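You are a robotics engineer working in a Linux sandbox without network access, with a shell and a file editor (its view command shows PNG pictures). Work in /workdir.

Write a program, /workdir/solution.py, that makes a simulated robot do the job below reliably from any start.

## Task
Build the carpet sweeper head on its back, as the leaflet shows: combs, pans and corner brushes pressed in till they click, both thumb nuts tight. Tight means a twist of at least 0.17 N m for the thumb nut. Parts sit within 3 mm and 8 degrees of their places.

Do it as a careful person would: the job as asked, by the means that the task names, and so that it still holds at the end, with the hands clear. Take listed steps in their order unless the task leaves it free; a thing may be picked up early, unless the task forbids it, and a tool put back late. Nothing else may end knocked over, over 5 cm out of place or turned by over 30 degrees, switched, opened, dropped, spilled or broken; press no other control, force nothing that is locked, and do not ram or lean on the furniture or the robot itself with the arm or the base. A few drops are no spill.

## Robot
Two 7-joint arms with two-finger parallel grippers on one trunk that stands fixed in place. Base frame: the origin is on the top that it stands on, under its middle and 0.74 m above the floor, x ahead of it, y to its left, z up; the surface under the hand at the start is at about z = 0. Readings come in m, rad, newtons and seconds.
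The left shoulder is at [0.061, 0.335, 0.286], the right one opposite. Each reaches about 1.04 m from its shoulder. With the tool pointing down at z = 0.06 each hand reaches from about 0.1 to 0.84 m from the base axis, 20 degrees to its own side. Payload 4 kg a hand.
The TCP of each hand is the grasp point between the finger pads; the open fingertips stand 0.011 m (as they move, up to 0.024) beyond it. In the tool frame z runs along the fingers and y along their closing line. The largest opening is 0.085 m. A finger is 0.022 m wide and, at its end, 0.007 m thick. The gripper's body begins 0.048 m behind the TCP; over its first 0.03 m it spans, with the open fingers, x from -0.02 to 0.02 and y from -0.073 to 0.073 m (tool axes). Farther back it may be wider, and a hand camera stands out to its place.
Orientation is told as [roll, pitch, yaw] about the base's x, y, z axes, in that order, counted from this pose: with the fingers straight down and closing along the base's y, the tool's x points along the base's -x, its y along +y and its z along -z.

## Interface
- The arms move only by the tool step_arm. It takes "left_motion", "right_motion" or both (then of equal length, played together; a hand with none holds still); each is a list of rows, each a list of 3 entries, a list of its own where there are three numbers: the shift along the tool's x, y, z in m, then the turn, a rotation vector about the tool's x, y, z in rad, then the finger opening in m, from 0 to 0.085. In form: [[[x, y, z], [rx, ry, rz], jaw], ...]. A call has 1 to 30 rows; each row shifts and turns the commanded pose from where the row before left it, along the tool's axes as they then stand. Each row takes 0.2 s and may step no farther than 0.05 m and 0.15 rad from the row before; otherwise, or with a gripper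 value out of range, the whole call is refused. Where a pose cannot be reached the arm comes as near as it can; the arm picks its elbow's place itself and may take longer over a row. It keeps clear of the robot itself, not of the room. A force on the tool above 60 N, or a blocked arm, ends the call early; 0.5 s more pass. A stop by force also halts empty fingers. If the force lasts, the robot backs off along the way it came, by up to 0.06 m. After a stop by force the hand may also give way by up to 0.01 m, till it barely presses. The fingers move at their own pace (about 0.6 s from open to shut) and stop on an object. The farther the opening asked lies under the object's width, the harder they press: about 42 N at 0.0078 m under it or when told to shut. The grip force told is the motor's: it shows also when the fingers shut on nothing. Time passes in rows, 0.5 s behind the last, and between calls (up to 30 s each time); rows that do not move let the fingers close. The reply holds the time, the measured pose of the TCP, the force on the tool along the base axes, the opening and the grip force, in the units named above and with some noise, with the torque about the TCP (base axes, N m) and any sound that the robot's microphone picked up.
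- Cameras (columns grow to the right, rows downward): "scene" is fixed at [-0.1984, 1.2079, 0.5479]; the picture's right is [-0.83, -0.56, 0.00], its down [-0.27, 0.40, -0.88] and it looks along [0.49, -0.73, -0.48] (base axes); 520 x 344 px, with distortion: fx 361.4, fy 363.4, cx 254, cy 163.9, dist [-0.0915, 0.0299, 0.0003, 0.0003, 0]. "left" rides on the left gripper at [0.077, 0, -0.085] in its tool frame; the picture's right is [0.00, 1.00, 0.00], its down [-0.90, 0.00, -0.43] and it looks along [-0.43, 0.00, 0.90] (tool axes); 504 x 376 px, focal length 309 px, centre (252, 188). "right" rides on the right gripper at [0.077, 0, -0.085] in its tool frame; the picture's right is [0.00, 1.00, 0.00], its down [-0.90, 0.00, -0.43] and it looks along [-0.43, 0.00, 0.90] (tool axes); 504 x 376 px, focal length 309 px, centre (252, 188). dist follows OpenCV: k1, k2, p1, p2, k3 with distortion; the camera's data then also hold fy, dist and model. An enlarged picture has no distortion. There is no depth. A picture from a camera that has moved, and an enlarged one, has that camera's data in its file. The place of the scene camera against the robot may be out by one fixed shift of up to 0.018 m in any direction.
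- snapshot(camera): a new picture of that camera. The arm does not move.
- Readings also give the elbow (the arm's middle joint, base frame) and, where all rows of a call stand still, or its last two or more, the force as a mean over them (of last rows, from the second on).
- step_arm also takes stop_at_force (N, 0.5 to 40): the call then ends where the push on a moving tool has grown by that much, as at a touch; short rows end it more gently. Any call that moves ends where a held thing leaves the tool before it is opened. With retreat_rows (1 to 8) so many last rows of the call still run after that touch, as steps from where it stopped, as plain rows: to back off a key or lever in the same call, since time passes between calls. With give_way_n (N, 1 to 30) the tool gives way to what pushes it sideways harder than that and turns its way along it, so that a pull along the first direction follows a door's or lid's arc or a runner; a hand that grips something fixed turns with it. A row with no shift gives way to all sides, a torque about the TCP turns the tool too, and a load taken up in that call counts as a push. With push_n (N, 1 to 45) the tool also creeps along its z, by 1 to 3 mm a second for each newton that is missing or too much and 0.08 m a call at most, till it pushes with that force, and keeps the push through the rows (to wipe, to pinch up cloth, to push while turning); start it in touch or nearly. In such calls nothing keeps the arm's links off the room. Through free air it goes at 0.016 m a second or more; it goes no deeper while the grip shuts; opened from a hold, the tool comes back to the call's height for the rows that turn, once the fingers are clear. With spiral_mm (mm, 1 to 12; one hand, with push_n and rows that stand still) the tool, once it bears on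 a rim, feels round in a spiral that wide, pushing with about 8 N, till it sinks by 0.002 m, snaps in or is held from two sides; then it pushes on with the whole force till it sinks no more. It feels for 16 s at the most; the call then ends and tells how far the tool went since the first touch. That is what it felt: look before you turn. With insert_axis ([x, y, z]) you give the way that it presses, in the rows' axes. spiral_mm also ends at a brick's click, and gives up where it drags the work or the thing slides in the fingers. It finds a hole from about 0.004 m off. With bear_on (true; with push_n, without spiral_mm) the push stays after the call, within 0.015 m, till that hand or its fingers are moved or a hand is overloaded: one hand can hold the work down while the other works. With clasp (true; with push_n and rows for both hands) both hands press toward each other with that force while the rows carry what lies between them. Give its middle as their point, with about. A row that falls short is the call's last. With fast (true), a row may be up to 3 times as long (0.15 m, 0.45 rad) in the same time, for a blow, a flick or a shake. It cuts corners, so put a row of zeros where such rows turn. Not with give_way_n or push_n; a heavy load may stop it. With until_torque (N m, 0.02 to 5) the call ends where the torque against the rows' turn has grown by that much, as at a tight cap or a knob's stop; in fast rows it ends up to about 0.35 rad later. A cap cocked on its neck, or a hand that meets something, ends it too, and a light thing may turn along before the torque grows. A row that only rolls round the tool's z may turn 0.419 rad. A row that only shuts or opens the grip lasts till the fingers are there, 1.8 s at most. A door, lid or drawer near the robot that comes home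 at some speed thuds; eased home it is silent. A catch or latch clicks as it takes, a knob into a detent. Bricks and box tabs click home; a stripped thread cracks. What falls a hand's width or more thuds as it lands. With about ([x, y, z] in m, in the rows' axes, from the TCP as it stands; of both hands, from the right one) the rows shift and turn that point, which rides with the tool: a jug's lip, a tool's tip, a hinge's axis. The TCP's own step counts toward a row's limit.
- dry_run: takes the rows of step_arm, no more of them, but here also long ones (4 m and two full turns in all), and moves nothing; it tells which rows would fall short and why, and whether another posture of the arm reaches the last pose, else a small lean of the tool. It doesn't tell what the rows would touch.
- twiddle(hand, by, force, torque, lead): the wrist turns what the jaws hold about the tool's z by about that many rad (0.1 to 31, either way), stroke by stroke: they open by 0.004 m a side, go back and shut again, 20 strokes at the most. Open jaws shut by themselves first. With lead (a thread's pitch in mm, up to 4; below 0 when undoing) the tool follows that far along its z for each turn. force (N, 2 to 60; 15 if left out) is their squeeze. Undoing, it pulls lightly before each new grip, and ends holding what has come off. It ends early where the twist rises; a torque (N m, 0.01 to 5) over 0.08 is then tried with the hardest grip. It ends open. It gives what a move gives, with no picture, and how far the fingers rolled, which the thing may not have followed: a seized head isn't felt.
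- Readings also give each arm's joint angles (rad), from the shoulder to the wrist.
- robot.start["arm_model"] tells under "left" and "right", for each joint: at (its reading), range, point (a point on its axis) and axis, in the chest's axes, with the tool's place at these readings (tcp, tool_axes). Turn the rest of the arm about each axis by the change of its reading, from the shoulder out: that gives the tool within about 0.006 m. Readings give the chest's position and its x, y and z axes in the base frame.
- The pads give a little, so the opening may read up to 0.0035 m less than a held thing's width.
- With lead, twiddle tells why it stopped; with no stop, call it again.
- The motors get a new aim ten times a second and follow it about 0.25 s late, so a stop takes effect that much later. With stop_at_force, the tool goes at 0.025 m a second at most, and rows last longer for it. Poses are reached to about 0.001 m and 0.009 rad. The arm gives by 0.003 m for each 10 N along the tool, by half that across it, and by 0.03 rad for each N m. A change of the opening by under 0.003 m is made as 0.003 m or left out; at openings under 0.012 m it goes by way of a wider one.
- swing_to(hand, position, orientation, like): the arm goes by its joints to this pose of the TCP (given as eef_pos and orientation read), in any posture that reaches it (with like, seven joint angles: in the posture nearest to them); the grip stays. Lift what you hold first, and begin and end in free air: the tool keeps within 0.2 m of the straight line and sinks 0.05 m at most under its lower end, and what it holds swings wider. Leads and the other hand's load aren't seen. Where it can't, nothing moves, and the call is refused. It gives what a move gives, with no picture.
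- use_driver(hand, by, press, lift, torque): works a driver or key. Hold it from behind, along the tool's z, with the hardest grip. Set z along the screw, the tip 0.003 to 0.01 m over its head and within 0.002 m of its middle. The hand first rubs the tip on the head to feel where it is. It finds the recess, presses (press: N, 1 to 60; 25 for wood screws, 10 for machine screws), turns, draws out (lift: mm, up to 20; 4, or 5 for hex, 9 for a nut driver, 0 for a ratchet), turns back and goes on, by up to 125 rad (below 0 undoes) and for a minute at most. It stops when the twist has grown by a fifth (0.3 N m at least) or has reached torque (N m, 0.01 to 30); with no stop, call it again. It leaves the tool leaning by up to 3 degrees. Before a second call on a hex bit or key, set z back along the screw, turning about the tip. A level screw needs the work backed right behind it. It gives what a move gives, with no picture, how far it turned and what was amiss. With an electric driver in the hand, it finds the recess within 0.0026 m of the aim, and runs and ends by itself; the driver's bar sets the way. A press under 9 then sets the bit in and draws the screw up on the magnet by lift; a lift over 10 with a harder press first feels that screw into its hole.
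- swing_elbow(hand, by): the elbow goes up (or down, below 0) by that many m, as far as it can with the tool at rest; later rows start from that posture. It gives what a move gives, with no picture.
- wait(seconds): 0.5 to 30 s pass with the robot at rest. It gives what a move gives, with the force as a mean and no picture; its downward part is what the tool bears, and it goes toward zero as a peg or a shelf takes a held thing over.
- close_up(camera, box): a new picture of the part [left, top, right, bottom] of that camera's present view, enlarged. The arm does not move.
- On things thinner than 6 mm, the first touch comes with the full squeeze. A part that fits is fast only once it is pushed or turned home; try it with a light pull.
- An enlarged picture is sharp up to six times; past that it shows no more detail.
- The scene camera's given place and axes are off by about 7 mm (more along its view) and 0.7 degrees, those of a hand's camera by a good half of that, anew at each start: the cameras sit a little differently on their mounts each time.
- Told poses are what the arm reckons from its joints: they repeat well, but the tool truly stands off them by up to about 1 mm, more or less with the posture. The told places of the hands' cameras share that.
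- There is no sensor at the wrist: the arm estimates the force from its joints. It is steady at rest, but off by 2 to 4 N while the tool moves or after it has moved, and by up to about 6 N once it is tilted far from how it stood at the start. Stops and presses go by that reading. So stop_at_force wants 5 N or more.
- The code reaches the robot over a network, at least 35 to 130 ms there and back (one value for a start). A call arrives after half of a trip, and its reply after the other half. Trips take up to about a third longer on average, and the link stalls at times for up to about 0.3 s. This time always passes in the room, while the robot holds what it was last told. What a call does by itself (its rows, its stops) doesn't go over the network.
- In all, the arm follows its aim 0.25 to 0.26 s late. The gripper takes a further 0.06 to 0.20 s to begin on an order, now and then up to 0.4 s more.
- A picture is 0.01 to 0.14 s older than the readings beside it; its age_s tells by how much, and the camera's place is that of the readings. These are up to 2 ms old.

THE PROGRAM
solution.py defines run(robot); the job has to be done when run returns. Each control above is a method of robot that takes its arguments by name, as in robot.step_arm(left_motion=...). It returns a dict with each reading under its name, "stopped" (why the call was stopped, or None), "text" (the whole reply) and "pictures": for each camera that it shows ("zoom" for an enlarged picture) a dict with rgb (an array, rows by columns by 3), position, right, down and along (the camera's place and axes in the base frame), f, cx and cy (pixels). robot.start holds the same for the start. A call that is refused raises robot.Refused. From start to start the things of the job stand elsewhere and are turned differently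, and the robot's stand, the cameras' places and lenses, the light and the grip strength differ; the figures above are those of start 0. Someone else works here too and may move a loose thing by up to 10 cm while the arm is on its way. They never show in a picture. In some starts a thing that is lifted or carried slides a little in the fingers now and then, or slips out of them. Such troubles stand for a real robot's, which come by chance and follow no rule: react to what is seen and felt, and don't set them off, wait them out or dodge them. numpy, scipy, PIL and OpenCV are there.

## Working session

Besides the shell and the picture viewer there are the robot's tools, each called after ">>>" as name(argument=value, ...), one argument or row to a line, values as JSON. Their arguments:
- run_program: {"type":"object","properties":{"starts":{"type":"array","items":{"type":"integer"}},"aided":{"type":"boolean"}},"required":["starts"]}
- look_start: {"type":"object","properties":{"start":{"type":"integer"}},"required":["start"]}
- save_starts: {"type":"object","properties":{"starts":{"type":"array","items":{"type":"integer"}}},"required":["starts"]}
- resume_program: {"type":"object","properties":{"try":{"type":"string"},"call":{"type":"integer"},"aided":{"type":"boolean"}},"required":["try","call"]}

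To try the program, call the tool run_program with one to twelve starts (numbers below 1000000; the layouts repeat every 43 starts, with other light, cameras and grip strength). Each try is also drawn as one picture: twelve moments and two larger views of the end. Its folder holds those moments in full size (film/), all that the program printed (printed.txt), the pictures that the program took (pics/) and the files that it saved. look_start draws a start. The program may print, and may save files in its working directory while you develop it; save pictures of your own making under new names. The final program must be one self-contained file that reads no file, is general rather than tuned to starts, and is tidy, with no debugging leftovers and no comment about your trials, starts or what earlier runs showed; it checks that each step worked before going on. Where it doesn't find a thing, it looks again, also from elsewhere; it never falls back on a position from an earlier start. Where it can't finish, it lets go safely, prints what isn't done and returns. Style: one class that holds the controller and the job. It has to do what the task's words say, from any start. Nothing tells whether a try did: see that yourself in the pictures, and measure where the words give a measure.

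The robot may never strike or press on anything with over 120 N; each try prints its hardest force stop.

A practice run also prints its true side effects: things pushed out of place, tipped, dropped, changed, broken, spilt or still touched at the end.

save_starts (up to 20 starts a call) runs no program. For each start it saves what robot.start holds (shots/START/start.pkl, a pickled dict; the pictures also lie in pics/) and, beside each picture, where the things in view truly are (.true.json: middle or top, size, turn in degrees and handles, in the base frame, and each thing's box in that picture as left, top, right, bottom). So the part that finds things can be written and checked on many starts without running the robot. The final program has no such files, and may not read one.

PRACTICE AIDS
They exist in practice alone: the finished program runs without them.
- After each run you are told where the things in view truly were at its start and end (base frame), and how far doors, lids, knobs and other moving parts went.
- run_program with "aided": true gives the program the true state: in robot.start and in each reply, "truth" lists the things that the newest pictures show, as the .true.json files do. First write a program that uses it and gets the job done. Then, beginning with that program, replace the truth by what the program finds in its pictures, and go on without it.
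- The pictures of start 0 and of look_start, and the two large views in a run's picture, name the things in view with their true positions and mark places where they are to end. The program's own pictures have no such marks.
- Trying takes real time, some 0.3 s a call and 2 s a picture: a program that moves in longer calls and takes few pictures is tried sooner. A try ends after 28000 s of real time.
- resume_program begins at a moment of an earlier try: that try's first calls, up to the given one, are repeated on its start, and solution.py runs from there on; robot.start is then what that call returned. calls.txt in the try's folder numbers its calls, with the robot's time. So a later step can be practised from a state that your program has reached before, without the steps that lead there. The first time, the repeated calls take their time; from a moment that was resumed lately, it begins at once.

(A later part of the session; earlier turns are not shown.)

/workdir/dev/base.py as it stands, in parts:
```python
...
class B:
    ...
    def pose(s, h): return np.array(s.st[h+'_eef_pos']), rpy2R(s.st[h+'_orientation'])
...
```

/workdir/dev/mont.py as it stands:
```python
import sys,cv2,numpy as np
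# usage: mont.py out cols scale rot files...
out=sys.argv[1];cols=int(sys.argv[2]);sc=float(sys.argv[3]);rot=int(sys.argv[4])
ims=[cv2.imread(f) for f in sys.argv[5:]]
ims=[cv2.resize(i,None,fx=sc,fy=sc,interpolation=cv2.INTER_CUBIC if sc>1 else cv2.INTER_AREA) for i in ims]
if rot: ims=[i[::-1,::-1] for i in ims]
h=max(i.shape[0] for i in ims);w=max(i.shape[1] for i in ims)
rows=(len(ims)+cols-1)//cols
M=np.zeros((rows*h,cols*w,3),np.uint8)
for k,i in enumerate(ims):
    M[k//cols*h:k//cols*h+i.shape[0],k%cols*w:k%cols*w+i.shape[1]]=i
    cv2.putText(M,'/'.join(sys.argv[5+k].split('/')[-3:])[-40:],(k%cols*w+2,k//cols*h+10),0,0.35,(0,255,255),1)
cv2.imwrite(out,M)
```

>>> run_program(
  starts=[1],
  aided=true,
)

```text
start 1: the program ran to its end; ended at 104 s after 58 calls; force stops 0; side effects: none; picture: runs/005_start1/film.png
truly, at the start (base frame, m): sweeper housing middle [0.268, 0.157, 0.03], turned 90.0 degrees; brush roller middle [0.157, 0.439, 0.028], turned -86.0 degrees; wheel guard middle [0.56, -0.195, 0.004], turned 1.0 degrees; brush roller middle [0.229, 0.443, 0.028], turned -86.0 degrees; wheel guard middle [0.332, -0.173, 0.004], turned 6.0 degrees; sweeper wheel middle [0.249, -0.031, 0.03], turned -93.0 degrees; sweeper wheel middle [0.246, -0.083, 0.03], turned -93.0 degrees; sweeper wheel middle [0.244, -0.135, 0.03], turned -93.0 degrees; sweeper wheel middle [0.24, -0.187, 0.03], turned -93.0 degrees; brush comb middle [0.439, 0.291, 0.019], turned -76.0 degrees; dust pan middle [0.34, 0.427, 0.02], turned -99.0 degrees; thumb nut middle [0.473, -0.397, 0.005], turned -67.0 degrees; brush comb middle [0.439, 0.037, 0.005], turned -113.0 degrees; dust pan middle [0.522, 0.492, 0.02], turned -157.0 degrees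; thumb nut middle [0.462, -0.276, 0.005], turned -84.0 degrees; corner brush middle [0.327, -0.051, 0.01], turned 74.0 degrees
truly, at the end (base frame, m): sweeper housing middle [0.268, 0.157, 0.03], turned 90.0 degrees; brush roller middle [0.157, 0.439, 0.028], turned -86.0 degrees; wheel guard middle [0.56, -0.195, 0.004], turned 1.0 degrees; brush roller middle [0.229, 0.443, 0.028], turned -86.0 degrees; wheel guard middle [0.332, -0.173, 0.004], turned 6.0 degrees; sweeper wheel middle [0.249, -0.031, 0.03], turned -93.0 degrees; sweeper wheel middle [0.246, -0.083, 0.03], turned -93.0 degrees; sweeper wheel middle [0.244, -0.135, 0.03], turned -93.0 degrees; sweeper wheel middle [0.24, -0.187, 0.03], turned -93.0 degrees; brush comb middle [0.439, 0.291, 0.019], turned -76.0 degrees; dust pan middle [0.34, 0.427, 0.02], turned -99.0 degrees; thumb nut middle [0.473, -0.397, 0.005], turned -67.0 degrees; brush comb middle [0.439, 0.037, 0.005], turned -113.0 degrees; dust pan middle [0.522, 0.492, 0.02], turned -157.0 degrees; thumb nut middle [0.462, -0.276, 0.005], turned -84.0 degrees; corner brush middle [0.244, -0.282, 0.01], turned 88.0 degrees
right [ 0.42  0.94  0.44 -0.09  0.34  0.26] err [ 0.0013 -0.0009  0.0001] 0.0027 None [0.457, 0.6, -0.705, 1.826, 0.417, 1.248, -0.154] 55.7
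go right [ 0.3   1.22  0.43 -0.42 -0.15 -1.22] err [-0.0005  0.0005 -0.0001] 0.0036 None [1.103, 0.295, -0.147, 2.251, 0.864, 0.628, -1.962] 58.5
go right [ 0.57  0.52  0.4   0.22  0.4  -0.52] err [ 0.0002 -0.0005  0.0001] 0.004 None [0.206, 0.902, -0.607, 1.332, 0.183, 1.384, -0.766] 60.6
go right [ 0.18  0.92  0.42 -0.32 -0.3  -0.82] err [ 0.0028  0.006  -0.0045] 0.04 None [0.201, 0.192, -0.787, 2.527, 1.168, 0.494, -1.925] 63.3
go right [ 0.53  0.35  0.4   0.11  0.44 -0.25] err [-0.0006 -0.0002 -0.0006] 0.0056 None [-0.148, 0.972, -0.946, 1.494, 0.489, 1.431, -0.764] 65.3
go right [ 0.24  0.23  0.43 -0.1  -0.43 -0.23] err [-0.0008  0.0006  0.0006] 0.0036 None [-0.284, 0.257, -0.599, 2.402, 1.26, 0.271, -1.461] 67.5
go right [ 0.49  0.61  0.4  -0.37  0.26  0.96] err [ 0.0009  0.     -0.0001] 0.0092 None [0.087, 0.897, -0.92, 1.634, 0.948, 1.478, 0.264] 70.7
t 49.98650908470154
go right [ 0.29  0.1   0.61  0.    0.   -0.1 ] err [-0.0009 -0.0003 -0.001 ] 0.0078 None [-0.946, 0.005, -1.023, 1.887, -0.002, 1.25, -0.082] 73.7
go left [ 0.2   0.57  0.48  0.    0.   -0.57] err [ 0.     -0.0004 -0.001 ] 0.0054 None [-0.681, -0.035, -0.106, 2.412, 0.0, 0.761, 0.574] 75.7
go left [ 0.38  0.29  0.42  0.13  0.44 -0.29] err [ 0.0005 -0.0003  0.0005] 0.0021 None [-0.403, 0.459, -0.148, 2.0, 0.197, 1.14, 0.133] 77.1
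go left [ 0.33  1.13  0.44 -0.15  0.32  0.44] err [-0.0009  0.0008 -0.0008] 0.0075 None [-0.942, 0.319, 0.246, 2.154, -0.246, 1.03, -0.222] 79.9
go left [ 0.17  0.81  0.44 -0.36 -0.25 -0.96] err [-0.0012  0.0038  0.0005] 0.0527 None [-2.108, 0.361, -1.553, 2.529, 0.209, 0.3, 0.529] 85.7
go left [ 0.47  0.15  0.43  0.1   0.34 -0.3 ] err [ 0.0001 -0.0011  0.0003] 0.011 None [-0.62, 0.724, -0.775, 1.686, 0.524, 1.332, -0.188] 87.8
go left [ 0.42  0.74  0.43 -0.22  0.28  0.67] err [ 0.0003  0.0009 -0.0003] 0.0035 None [-1.114, 0.562, -0.538, 1.864, 0.024, 1.037, -0.813] 90.7
go left [ 0.46 -0.45  0.44  0.34  0.28  2.26] err [-0.0003  0.0008 -0.0001] 0.0044 None [0.384, 0.56, -0.084, 1.712, 0.405, 1.199, -2.484] 93.8
go left [ 0.36  0.4   0.43 -0.35  0.06  1.41] err [ 0.0011 -0.0009  0.0008] 0.0036 None [-0.74, 0.443, -0.454, 2.039, -0.244, 0.742, -1.306] 96.6
go left [ 0.24 -0.51  0.43  0.29 -0.21 -2.19] err [-0.0004 -0.0002  0.0001] 0.0021 None [-0.435, 0.457, -1.218, 2.379, 1.162, 0.838, 1.059] 104.2
t 74.83437609672546
```

```bash
cd /workdir && R=runs/005_start1; head -16 $R/printed.txt | cut -c1-200; python3 dev/mont.py v/a.png 3 1.2 0 $R/wheel?.png $R/roller?.png $R/pan?.png $R/comb?.png;  python3 dev/mont.py v/b.png 4 1 0 $R/corner?.png $R/nut?.png $R/guard?.png $R/H0.png $R/H2.png $R/Hz?.png
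```

```text
swing left [-0.84  0.15  0.    1.72  0.    1.27 -0.16] [-0.812, 0.147, 0.044, 1.723, -0.007, 1.276, -0.141] 8.2 None
swing right [ 0.56  0.1   0.    1.78  0.    1.26 -2.06] [0.457, 0.103, -0.106, 1.775, 0.014, 1.265, -2.072] 21.8 None
go right [ 0.58  1.21  0.59 -0.09  0.23 -2.78] err [ 0.0006 -0.0001  0.0018] 0.0057 None [1.173, 0.691, -0.066, 0.932, 0.124, 1.744, -2.789] 24.7
go right [ 0.49  1.49  0.57 -0.44 -0.04 -1.49] err [ 0.0002  0.0001 -0.0003] 0.0043 None [1.271, 0.494, -0.342, 1.391, 0.623, 1.337, -1.742] 28.3
go right [ 0.61  0.92  0.57  0.12  0.09 -0.92] err [-0.0005  0.001   0.0004] 0.0091 None [0.754, 0.827, -0.456, 0.81, 0.185, 1.63, -1.077] 29.9
go right [ 0.63  1.23  0.58 -0.02  0.05  0.34] err [-0.0004 -0.0007 -0.0016] 0.0122 None [1.061, 0.92, -0.654, 0.637, 0.527, 1.744, 0.14] 32.7
go right [ 0.5   1.32  0.59 -0.01 -0.    1.82] err [-0.      0.0005 -0.0004] 0.0076 None [0.756, 0.728, -1.129, 1.283, 0.651, 1.506, 1.328] 35.6
t 23.45040225982666
go right [ 0.63  1.13  0.46 -0.15  0.32  0.44] err [-0.0003 -0.0004  0.0003] 0.0047 None [0.894, 0.962, -0.586, 0.969, 0.548, 1.681, 0.182] 38.7
go right [ 0.39  1.3   0.47 -0.43 -0.12 -1.3 ] err [0.0001 0.0007 0.0002] 0.0057 None [1.203, 0.396, -0.131, 1.909, 0.672, 0.838, -1.777] 41.9
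go right [ 0.59  0.71  0.46  0.23  0.27 -0.71] err [ 0.0002 -0.0006  0.0001] 0.0016 None [0.494, 0.833, -0.436, 1.189, 0.056, 1.415, -0.853] 43.7
go right [ 0.34  0.66  0.46  0.33 -0.14 -1.96] err [ 0.0006 -0.0002 -0.0001] 0.0047 None [0.456, 0.325, -0.258, 2.077, -0.41, 0.637, -1.681] 46.3
go right [ 0.17  1.47  0.45 -0.44 -0.04 -1.47] err [ 0.0007 -0.0003  0.0015] 0.0079 None [1.1, -0.023, -0.349, 2.539, 0.71, 0.698, -2.012] 49.5
go right [ 0.44  0.39  0.42  0.18  0.42 -0.39] err [-0.0017  0.0007 -0.0008] 0.0057 None [0.086, 0.606, -0.452, 1.799, 0.03, 1.19, -0.539] 52.5
go right [ 0.42  0.94  0.44 -0.09  0.34  0.26] err [ 0.0013 -0.0009  0.0001] 0.0027 None [0.457, 0.6, -0.705, 1.826, 0.417, 1.248, -0.154] 55.7
go right [ 0.3   1.22  0.43 -0.42 -0.15 -1.22] err [-0.0005  0.0005 -0.0001] 0.0036 None [1.103, 0.295, -0.147, 2.251, 0.864, 0.628, -1.962] 58.5
```

View /workdir/v/a.png

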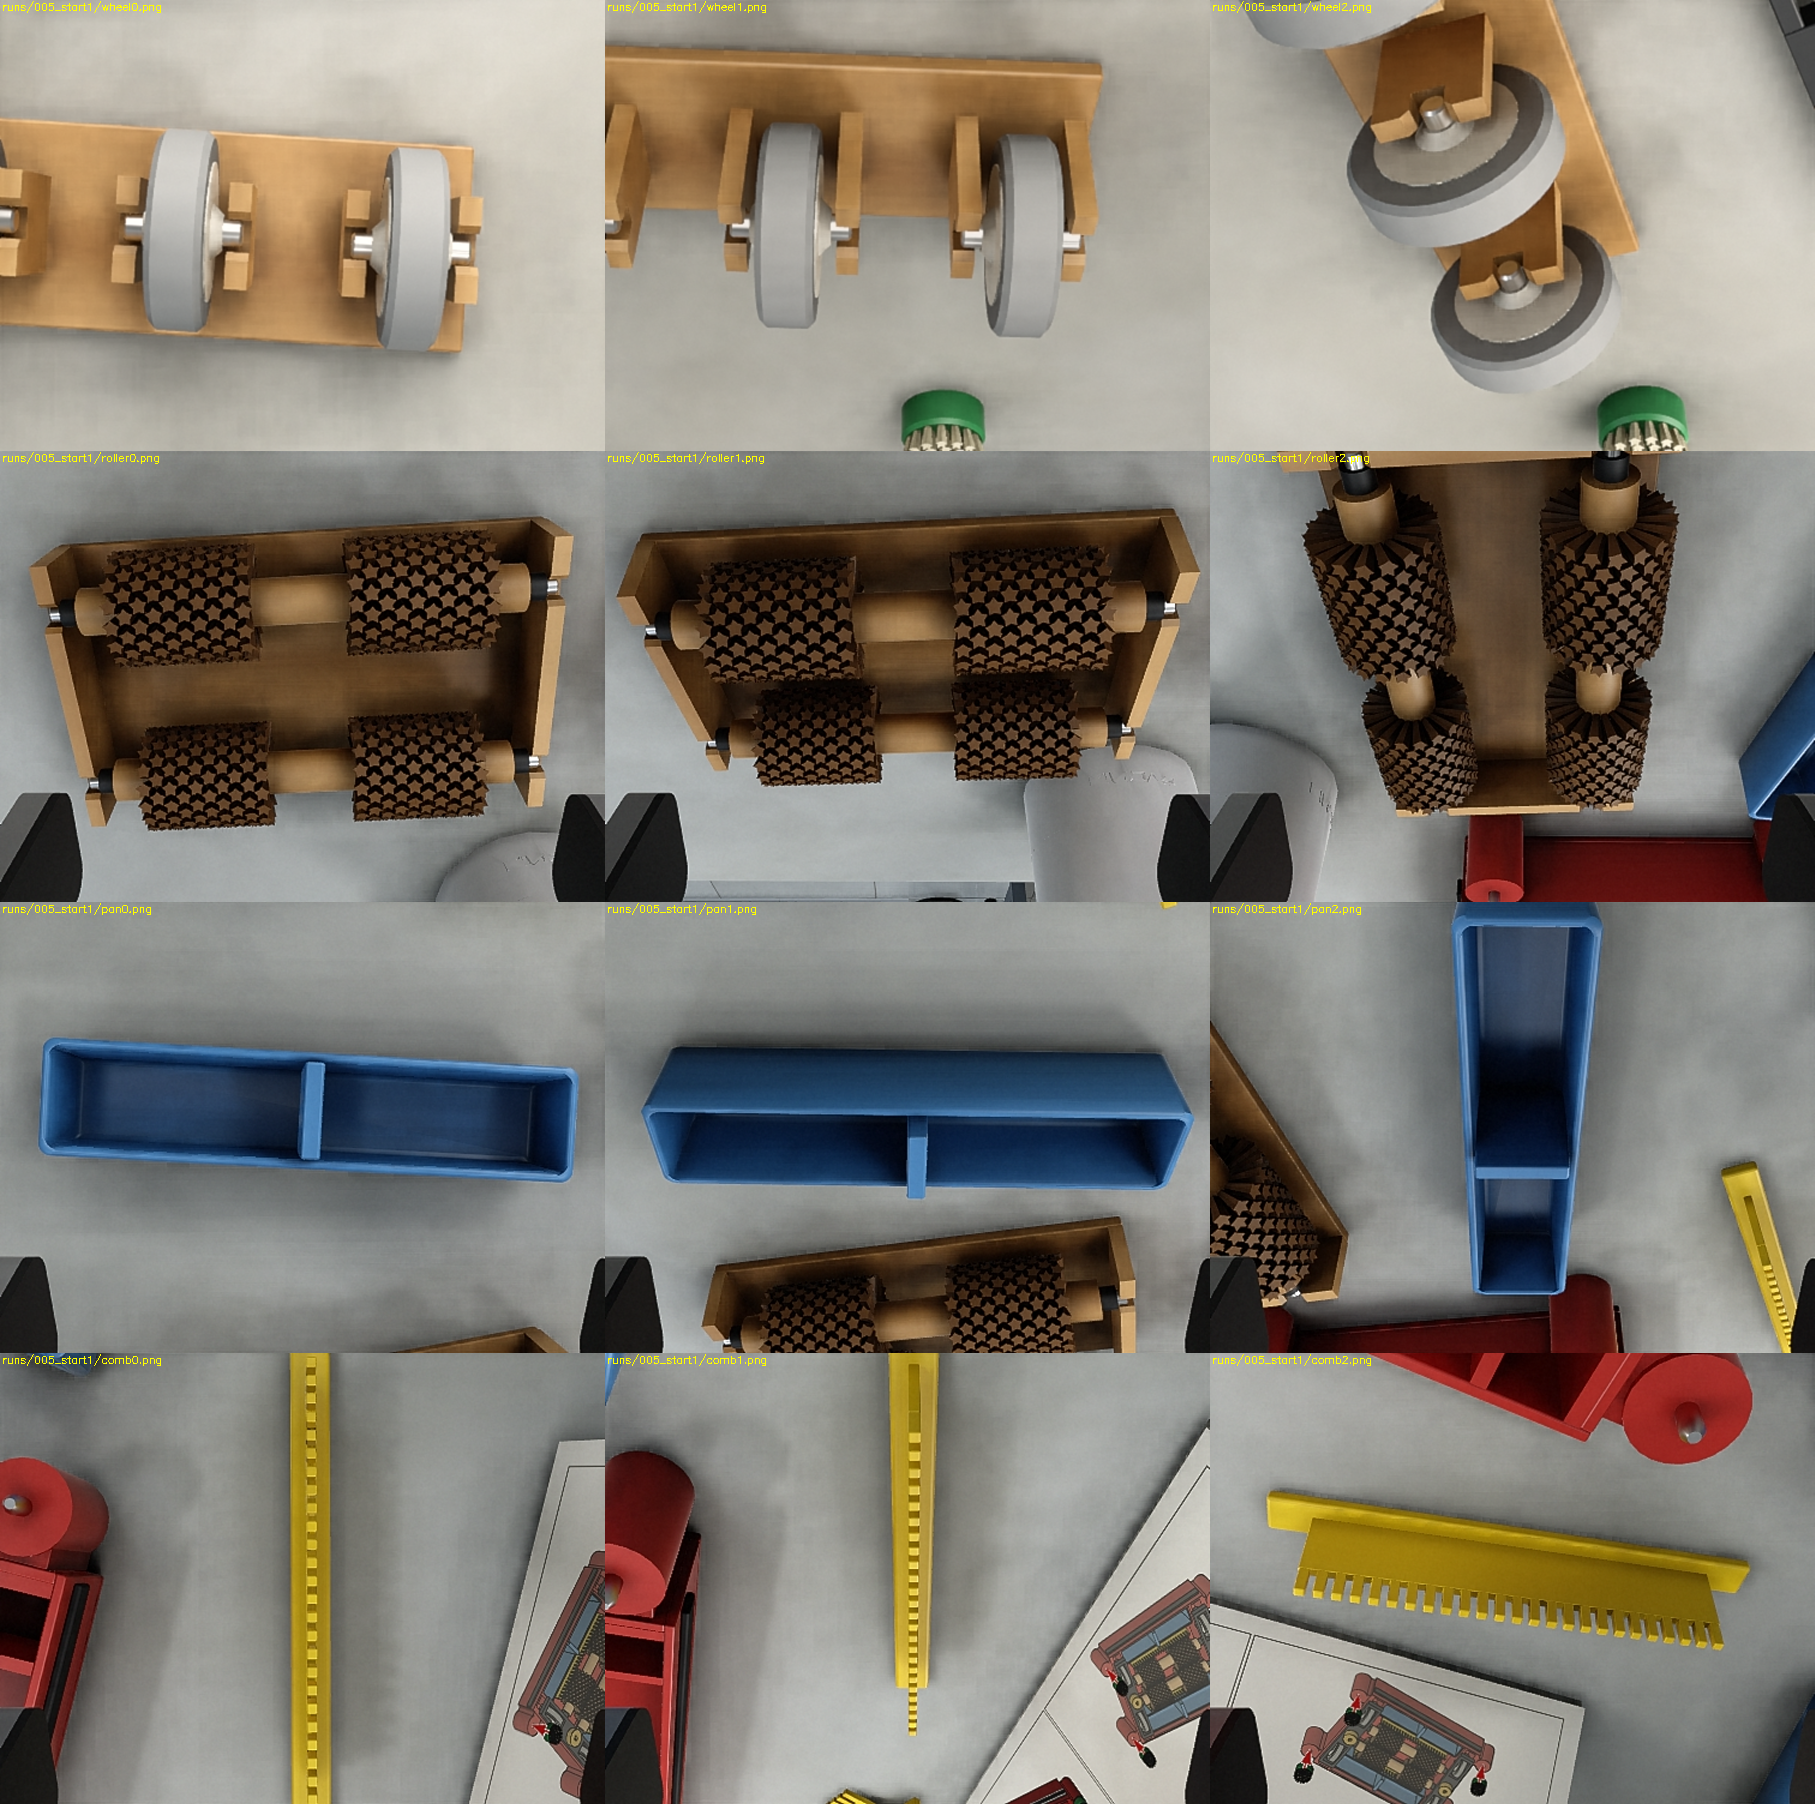

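View /workdir/v/b.png

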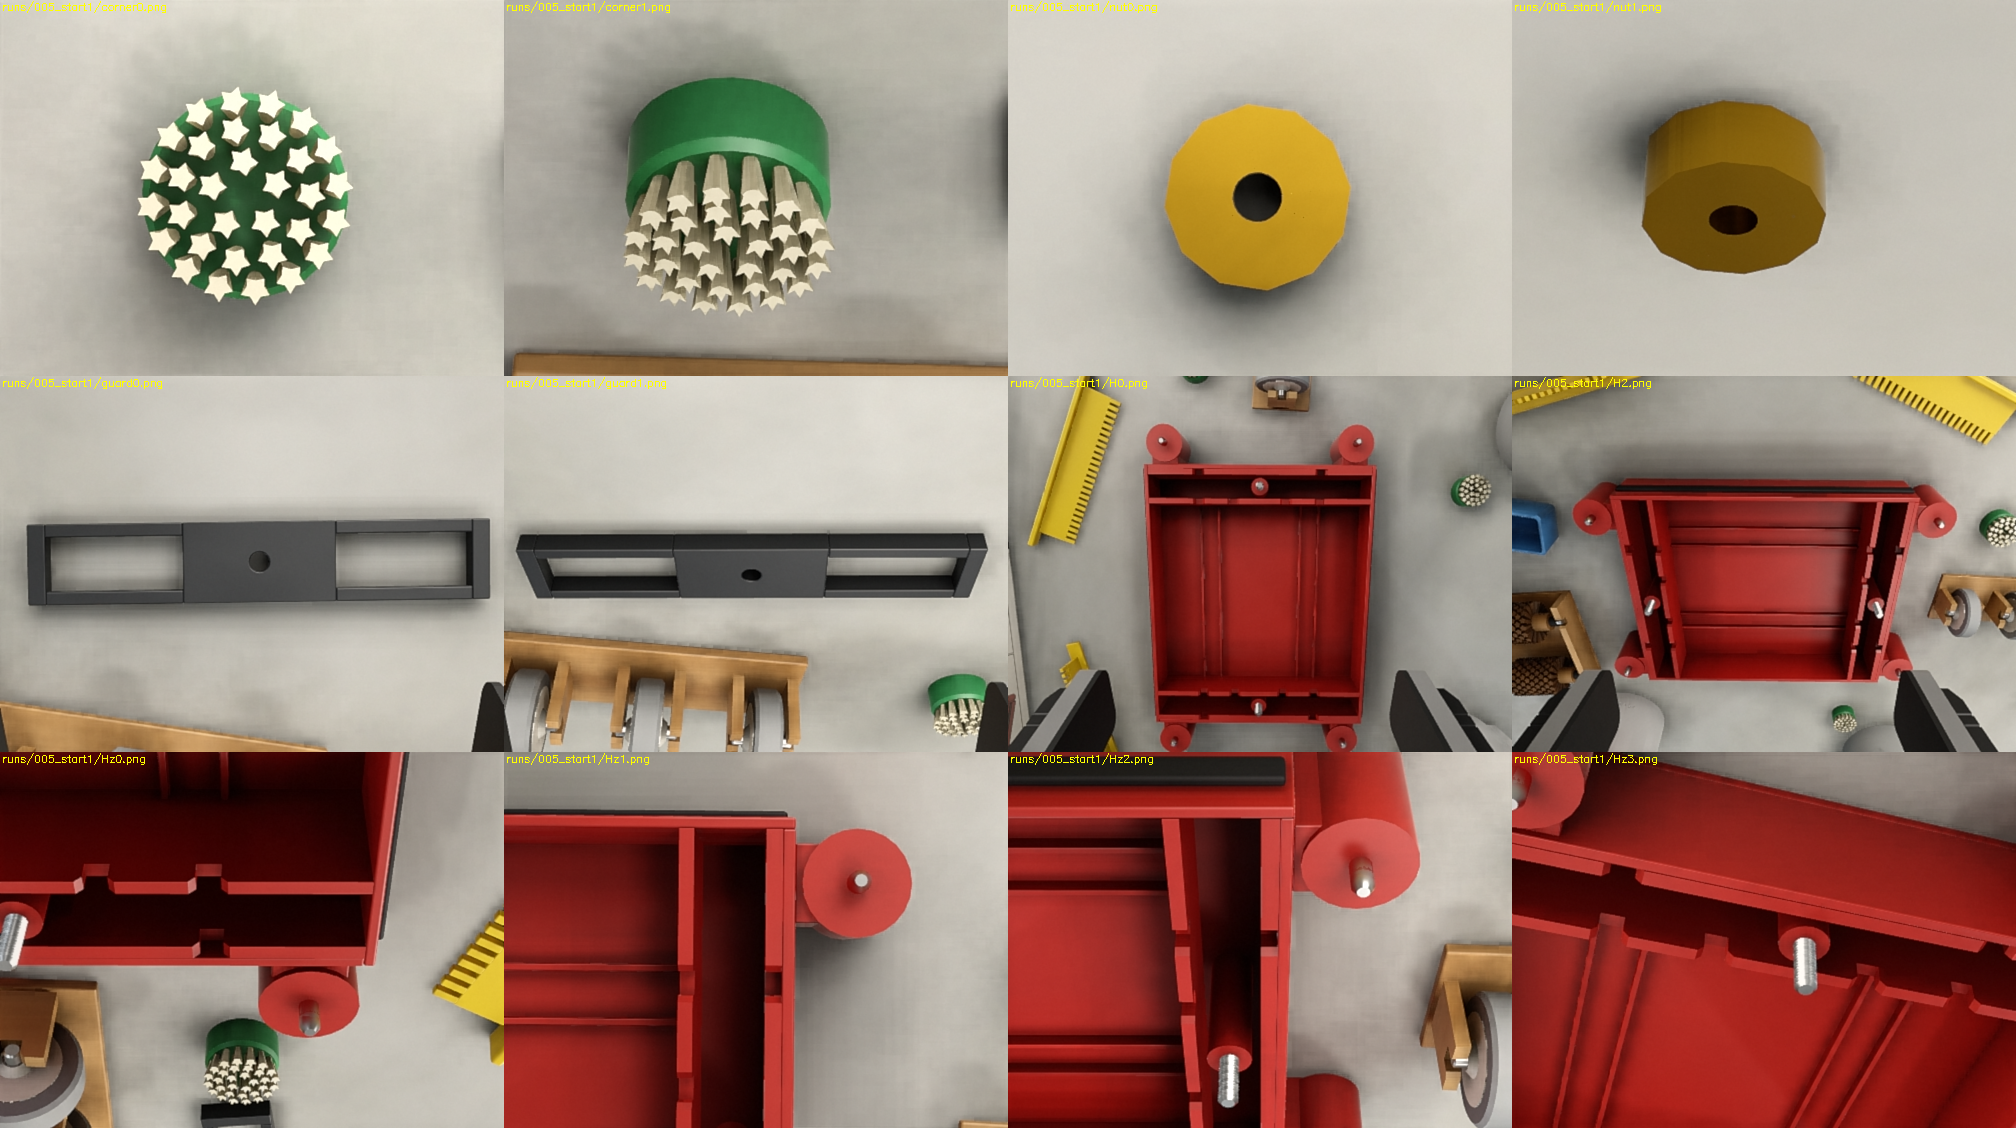

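```bash
cd /workdir && cat > dev/meas.py <<'E'
"""Development only: fit dimensions of box/cylinder models to pictures."""
import numpy as np, cv2, pickle, sys
from scipy.spatial.transform import Rotation as Rot
from scipy.optimize import least_squares
def box(x0,x1,y0,y1,z0,z1,ax=-1): return [min(x0,x1),min(y0,y1),min(z0,z1),max(x0,x1),max(y0,y1),max(z0,z1),ax]
def cz(x,y,r,z0,z1): return box(x-r,x+r,y-r,y+r,z0,z1,2)
def cx(y,z,r,x0,x1): return box(x0,x1,y-r,y+r,z-r,z+r,0)
def inside(S,P):
    c=(S[:,:3]+S[:,3:6])/2;h=(S[:,3:6]-S[:,:3])/2
    u=(P[:,None]-c)/h; rad=(S[:,6:7]>=0)&(np.arange(3)!=S[:,6:7])
    return ((np.abs(u)<1).all(2)&((u*u*rad).sum(2)<1)).any(1)
def hidden(S,P,C):
    c=(S[:,:3]+S[:,3:6])/2;h=(S[:,3:6]-S[:,:3])/2-0.05
    o=(P[:,None]-c)/h; d=(C-P)[:,None]/h; d=np.where(np.abs(d)<1e-9,1e-9,d)
    t0=np.minimum((-1-o)/d,(1-o)/d).max(2);t1=np.maximum((-1-o)/d,(1-o)/d).min(2)
    rad=(S[:,6:7]>=0)&(np.arange(3)!=S[:,6:7])
    a=(d*d*rad).sum(2)+1e-12;b=(o*d*rad).sum(2);q=b*b-a*((o*o*rad).sum(2)-1);s=np.sqrt(np.maximum(q,0))
    t0=np.maximum(t0,(-b-s)/a);t1=np.minimum(t1,(-b+s)/a)
    return ((q>0)&(t1>np.maximum(t0,0))).any(1)
def samples(S,C,step):
    I=[];F=[];T=[];A=[];B=[];E=np.eye(3)
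    for i,s in enumerate(S):
        L=s[3:6]-s[:3];ax=int(s[6])
        if ax<0:
            for k in range(3):
                n=max(1,int(L[k]/step));a,b=(k+1)%3,(k+2)%3
                for fa in(0,1):
                    for fb in(0,1):
                        for t in (np.arange(n)+.5)/n:
                            I.append(i);F.append(t*E[k]+fa*E[a]+fb*E[b]);T.append(E[k]);A.append(E[a]);B.append(E[b])
        else:
            a,b=(ax+1)%3,(ax+2)%3;n=max(12,int(np.pi*L[a]/step))
            for th in np.arange(n)*2*np.pi/n:
                r=np.cos(th)*E[a]+np.sin(th)*E[b]
                for f in(0,1):
                    I.append(i);F.append(f*E[ax]+.5*(E[a]+E[b]+r));T.append(np.cross(E[ax],r));A.append(r);B.append(E[ax])
            v=C-(s[:3]+s[3:6])/2;d=np.hypot(v[a],v[b])
            if d>L[a]*.6:
                n=max(1,int(L[ax]/step))
                for sg in(-1,1):
                    th=np.arctan2(v[b],v[a])+sg*np.arccos(L[a]/2/d);r=np.cos(th)*E[a]+np.sin(th)*E[b]
                    for t in (np.arange(n)+.5)/n:
                        I.append(i);F.append(t*E[ax]+.5*(E[a]+E[b]+r));T.append(E[ax]);A.append(r);B.append(r*0)
    I,F,T,A,B=map(np.array,(I,F,T,A,B));P=S[I,:3]+F*(S[I,3:6]-S[I,:3])
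    cnt=sum(inside(S,P+.15*(sa*A+sb*B)).astype(int) for sa in(-1,1) for sb in(-1,1))
    sil=np.abs(B).sum(1)==0
    ok=np.where(sil,cnt==2,cnt==1)&~hidden(S,P,C)
    return I[ok],F[ok],T[ok]
def load(f):
    p=pickle.load(open(f,'rb'))[0];p['R']=Rot.from_matrix(np.c_[p['right'],p['down'],p['along']]).as_matrix();p['C']=p['position']*1000
    p['img']=cv2.GaussianBlur(np.sqrt(p['rgb'].astype(np.float32)+8),(0,0),0.6);return p
def cam(v,he): return v['R']@Rot.from_rotvec(he[3:]/300).as_matrix(),v['C']+v['R']@he[:3]
def proj(v,he,pose,P):
    R,C=cam(v,he);Q=(P@Rot.from_euler('xyz',pose[3:],degrees=True).as_matrix().T+pose[:3]-C)@R
    return Q[:,:2]/Q[:,2:]*v['f']+[v['cx']-.5,v['cy']-.5]
def fit(model,par,pose,views,he,free_pose=(0,1,5),fit_he=False,ranges=(14,10,7,5,4,3,3),fixed=(),step=2.,out='v/a.png',jit=0.4,cols=3,prior=2.):
    names=[k for k in par if k not in fixed];nv=len(views);p0=np.array([par[k] for k in names],float)
    x=np.r_[p0,pose,he,np.zeros(3*nv)];n=len(names);x0=x.copy()
    sig=np.r_[np.full(n,prior),[50 if i in free_pose else 1e-3 for i in range(6)],np.full(6,4 if fit_he else 1e-3),np.full(3*nv,jit)]
    def un(x): return np.array(model({**par,**dict(zip(names,x[:n]))}),float),x[n:n+6],[x[n+6:n+12]+np.r_[x[n+12+3*i:n+15+3*i],0,0,0] for i in range(nv)]
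    for it,rg in enumerate(ranges):
        S,po,hs=un(x);M=[]
        for v,h in zip(views,hs):
            C=Rot.from_euler('xyz',po[3:],degrees=True).as_matrix().T@(cam(v,h)[1]-po[:3])
            I,F,T=samples(S,C,step);P=S[I,:3]+F*(S[I,3:6]-S[I,:3]);u=proj(v,h,po,P);t=proj(v,h,po,P+.1*T)-u
            t/=np.linalg.norm(t,axis=1)[:,None];N=np.c_[-t[:,1],t[:,0]];o=np.arange(-rg-1,rg+1.01,.25)
            pr=0
            for k in(-1.5,0,1.5):
                g=(u+k*t)[:,None]+o[:,None]*N[:,None];pr=pr+cv2.remap(v['img'],g[...,0].astype('f4'),g[...,1].astype('f4'),cv2.INTER_CUBIC,borderMode=cv2.BORDER_REPLICATE)/3
            G=np.linalg.norm(pr[:,4:]-pr[:,:-4],axis=2);oo=o[2:-2]
            pk=(G[:,1:-1]>=G[:,:-2])&(G[:,1:-1]>=G[:,2:]);W=np.sqrt(G[:,1:-1])*pk*np.exp(-(oo[1:-1]/rg)**2);k=W.argmax(1);g=G[np.arange(len(k)),k+1]
            ok=(g>.35)&(W.max(1)>0)&(u>3).all(1)&(u<[500,372]).all(1)
            M.append((I[ok],F[ok],(u+oo[k+1,None]*N)[ok],N[ok],u))
        sg=sig.copy()
        if it<2: sg[:n]*=.05
        def res(x):
            S,po,hs=un(x)
            r=np.concatenate([((proj(v,h,po,S[I,:3]+F*(S[I,3:6]-S[I,:3]))-q)*N).sum(1) for v,h,(I,F,q,N,_) in zip(views,hs,M)])
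            c=rg/5;return np.r_[np.sign(r)*np.sqrt(np.log1p((r/c)**2))/2,(x-x0)/sg]
        x=least_squares(res,x,max_nfev=12,x_scale=np.minimum(sg,1)).x
    S,po,hs=un(x);ims=[]
    for v,m in zip(views,M):
        im=cv2.resize(v['rgb'][:,:,::-1],None,fx=1.3,fy=1.3,interpolation=cv2.INTER_CUBIC)
        for q in np.round((m[4]+.5)*1.3-.5).astype(int):
            if 0<=q[0]<im.shape[1] and 0<=q[1]<im.shape[0]: im[q[1],q[0]]=(255,255,0) if model.__name__ in('housing','guard','roller') else (0,0,255)
        ims.append(im)
    while len(ims)%cols: ims.append(ims[0]*0)
    cv2.imwrite(out,np.vstack([np.hstack(ims[i:i+cols]) for i in range(0,len(ims),cols)]))
    print(model.__name__,{k:round(float(a),2) for k,a in zip(names,x)},'pose',po.round(2),'he',x[n+6:n+12].round(2),'jit',x[n+12:].round(1))
    return x[n+6:n+12]
E
cat > dev/m_h.py <<'E'
from meas import *
def housing(p):
    S=[box(-p['L'],p['L'],-p['W'],p['W'],0,p['fl'])]
    for s in(-1,1):
        S+=[box(-p['L'],p['L'],s*p['Wi'],s*p['W'],0,p['H']),box(-p['bl'],p['bl'],s*p['Wi']+s,s*p['bw'],p['b0'],p['b1']),
            box(s*p['Li'],s*p['L'],-p['W'],p['W'],0,p['H']),
            box(-88,88,s*p['r0'],s*p['r1'],1,p['rh']),box(-88,88,s*p['r2'],s*p['r3'],1,p['rh']),
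            box(s*p['a0'],s*p['a1'],-96,96,1,p['n0']),box(s*p['c0'],s*p['Li'],-96,96,1,p['n0']),
            cz(s*p['sx'],0,p['sr'],1,p['sh']),cz(s*p['sx'],0,p['tr'],1,p['th'])]
        w=p['nw']
        for y0,y1 in[(-p['ry']+w,p['ry']-w)]+[(t*(p['ry']+w),t*(p['wy']-w)) for t in(-1,1)]+[(t*(p['wy']+w),t*96) for t in(-1,1)]:
            S.append(box(s*p['a0'],s*p['a1'],y0,y1,1,p['H2']))
        for y0,y1 in[(-p['wy']+w,p['wy']-w)]+[(t*(p['wy']+w),t*96) for t in(-1,1)]:
            S.append(box(s*p['c0'],s*p['Li'],y0,y1,1,p['H']))
        for t in(-1,1):
            S+=[cz(s*p['px'],t*p['py'],p['pr'],0,p['ph']),cz(s*p['px'],t*p['py'],p['qr'],1,p['qh']),box(s*116,s*130,t*p['py']-p['ew'],t*p['py']+p['ew'],0,p['eh'])]
    return S
par=dict(L=118,Li=115,W=98,Wi=95,H=42,H2=42,fl=3,bl=116,bw=101,b0=18,b1=30,r0=36,r1=38,r2=53,r3=55,rh=8,a0=86.5,a1=90.5,c0=111,n0=35,sx=101,sr=7,sh=42,tr=3,th=60,nw=3.3,ry=22.5,wy=52,px=135,py=80,pr=15,ph=46,qr=2.5,qh=54,ew=11,eh=38)
V=[load(f'runs/005_start1/{n}.pkl') for n in 'H0 H1 H2 H3 H4 Hz0 Hz1 Hz2 Hz3'.split()]
he=fit(housing,par,[268,157,0,0,0,90],V[:5],np.zeros(6),fit_he=True,fixed=['px'],step=4,ranges=(12,8,6,4))
fit(housing,par,[268,157,0,0,0,90],V,he,fit_he=True,fixed=['px'],step=2,ranges=(10,8,8,6,5,4,3,3),free_pose=(0,1,2,5))
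E
time python3 dev/m_h.py
```

```text
housing {'L': 118.05, 'Li': 114.59, 'W': 98.0, 'Wi': 94.7, 'H': 42.4, 'H2': 42.56, 'fl': 3.0, 'bl': 115.12, 'bw': 102.15, 'b0': 14.16, 'b1': 30.36, 'r0': 38.35, 'r1': 38.42, 'r2': 55.43, 'r3': 55.42, 'rh': 5.11, 'a0': 85.85, 'a1': 90.57, 'c0': 109.82, 'n0': 35.92, 'sx': 100.05, 'sr': 7.24, 'sh': 42.97, 'tr': 3.07, 'th': 58.78, 'nw': 3.81, 'ry': 22.47, 'wy': 51.5, 'py': 80.05, 'pr': 14.68, 'ph': 42.64, 'qr': 1.76, 'qh': 52.78, 'ew': 11.0, 'eh': 39.8} pose [267.99 157.61  -0.     0.     0.    89.55] he [ 3.7   1.04 -2.38  2.76 -2.03  0.9 ] jit [-0.2 -0.5 -0.1 -0.4  0.2 -0.1  0.4  0.1  0.3 -0.1 -0.1  0.   0.3  0.4
 -0.1]
housing {'L': 118.1, 'Li': 114.65, 'W': 98.1, 'Wi': 94.78, 'H': 42.69, 'H2': 42.93, 'fl': 3.0, 'bl': 114.07, 'bw': 100.61, 'b0': 9.17, 'b1': 25.35, 'r0': 37.42, 'r1': 37.6, 'r2': 54.47, 'r3': 54.64, 'rh': 7.54, 'a0': 85.95, 'a1': 90.38, 'c0': 109.85, 'n0': 36.04, 'sx': 100.16, 'sr': 7.14, 'sh': 43.02, 'tr': 3.15, 'th': 58.51, 'nw': 3.47, 'ry': 22.55, 'wy': 52.02, 'py': 80.0, 'pr': 14.8, 'ph': 42.95, 'qr': 1.66, 'qh': 53.02, 'ew': 11.0, 'eh': 40.52} pose [ 2.6838e+02  1.5776e+02 -1.0000e-02  0.0000e+00  0.0000e+00  8.9770e+01] he [ 3.07  0.41 -2.41  2.3  -1.4  -0.23] jit [-0.5 -0.3 -0.2 -0.8 -0.1 -0.4  0.2  0.  -0.4  0.1 -0.1  0.   0.3  0.9
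 -0.4 -0.1 -0.2  0.3 -0.4  0.2  0.4  0.4  0.   1.   0.8 -0.4 -0.3]
real	1m33.839s
user	1m24.775s
sys	0m4.045s
```

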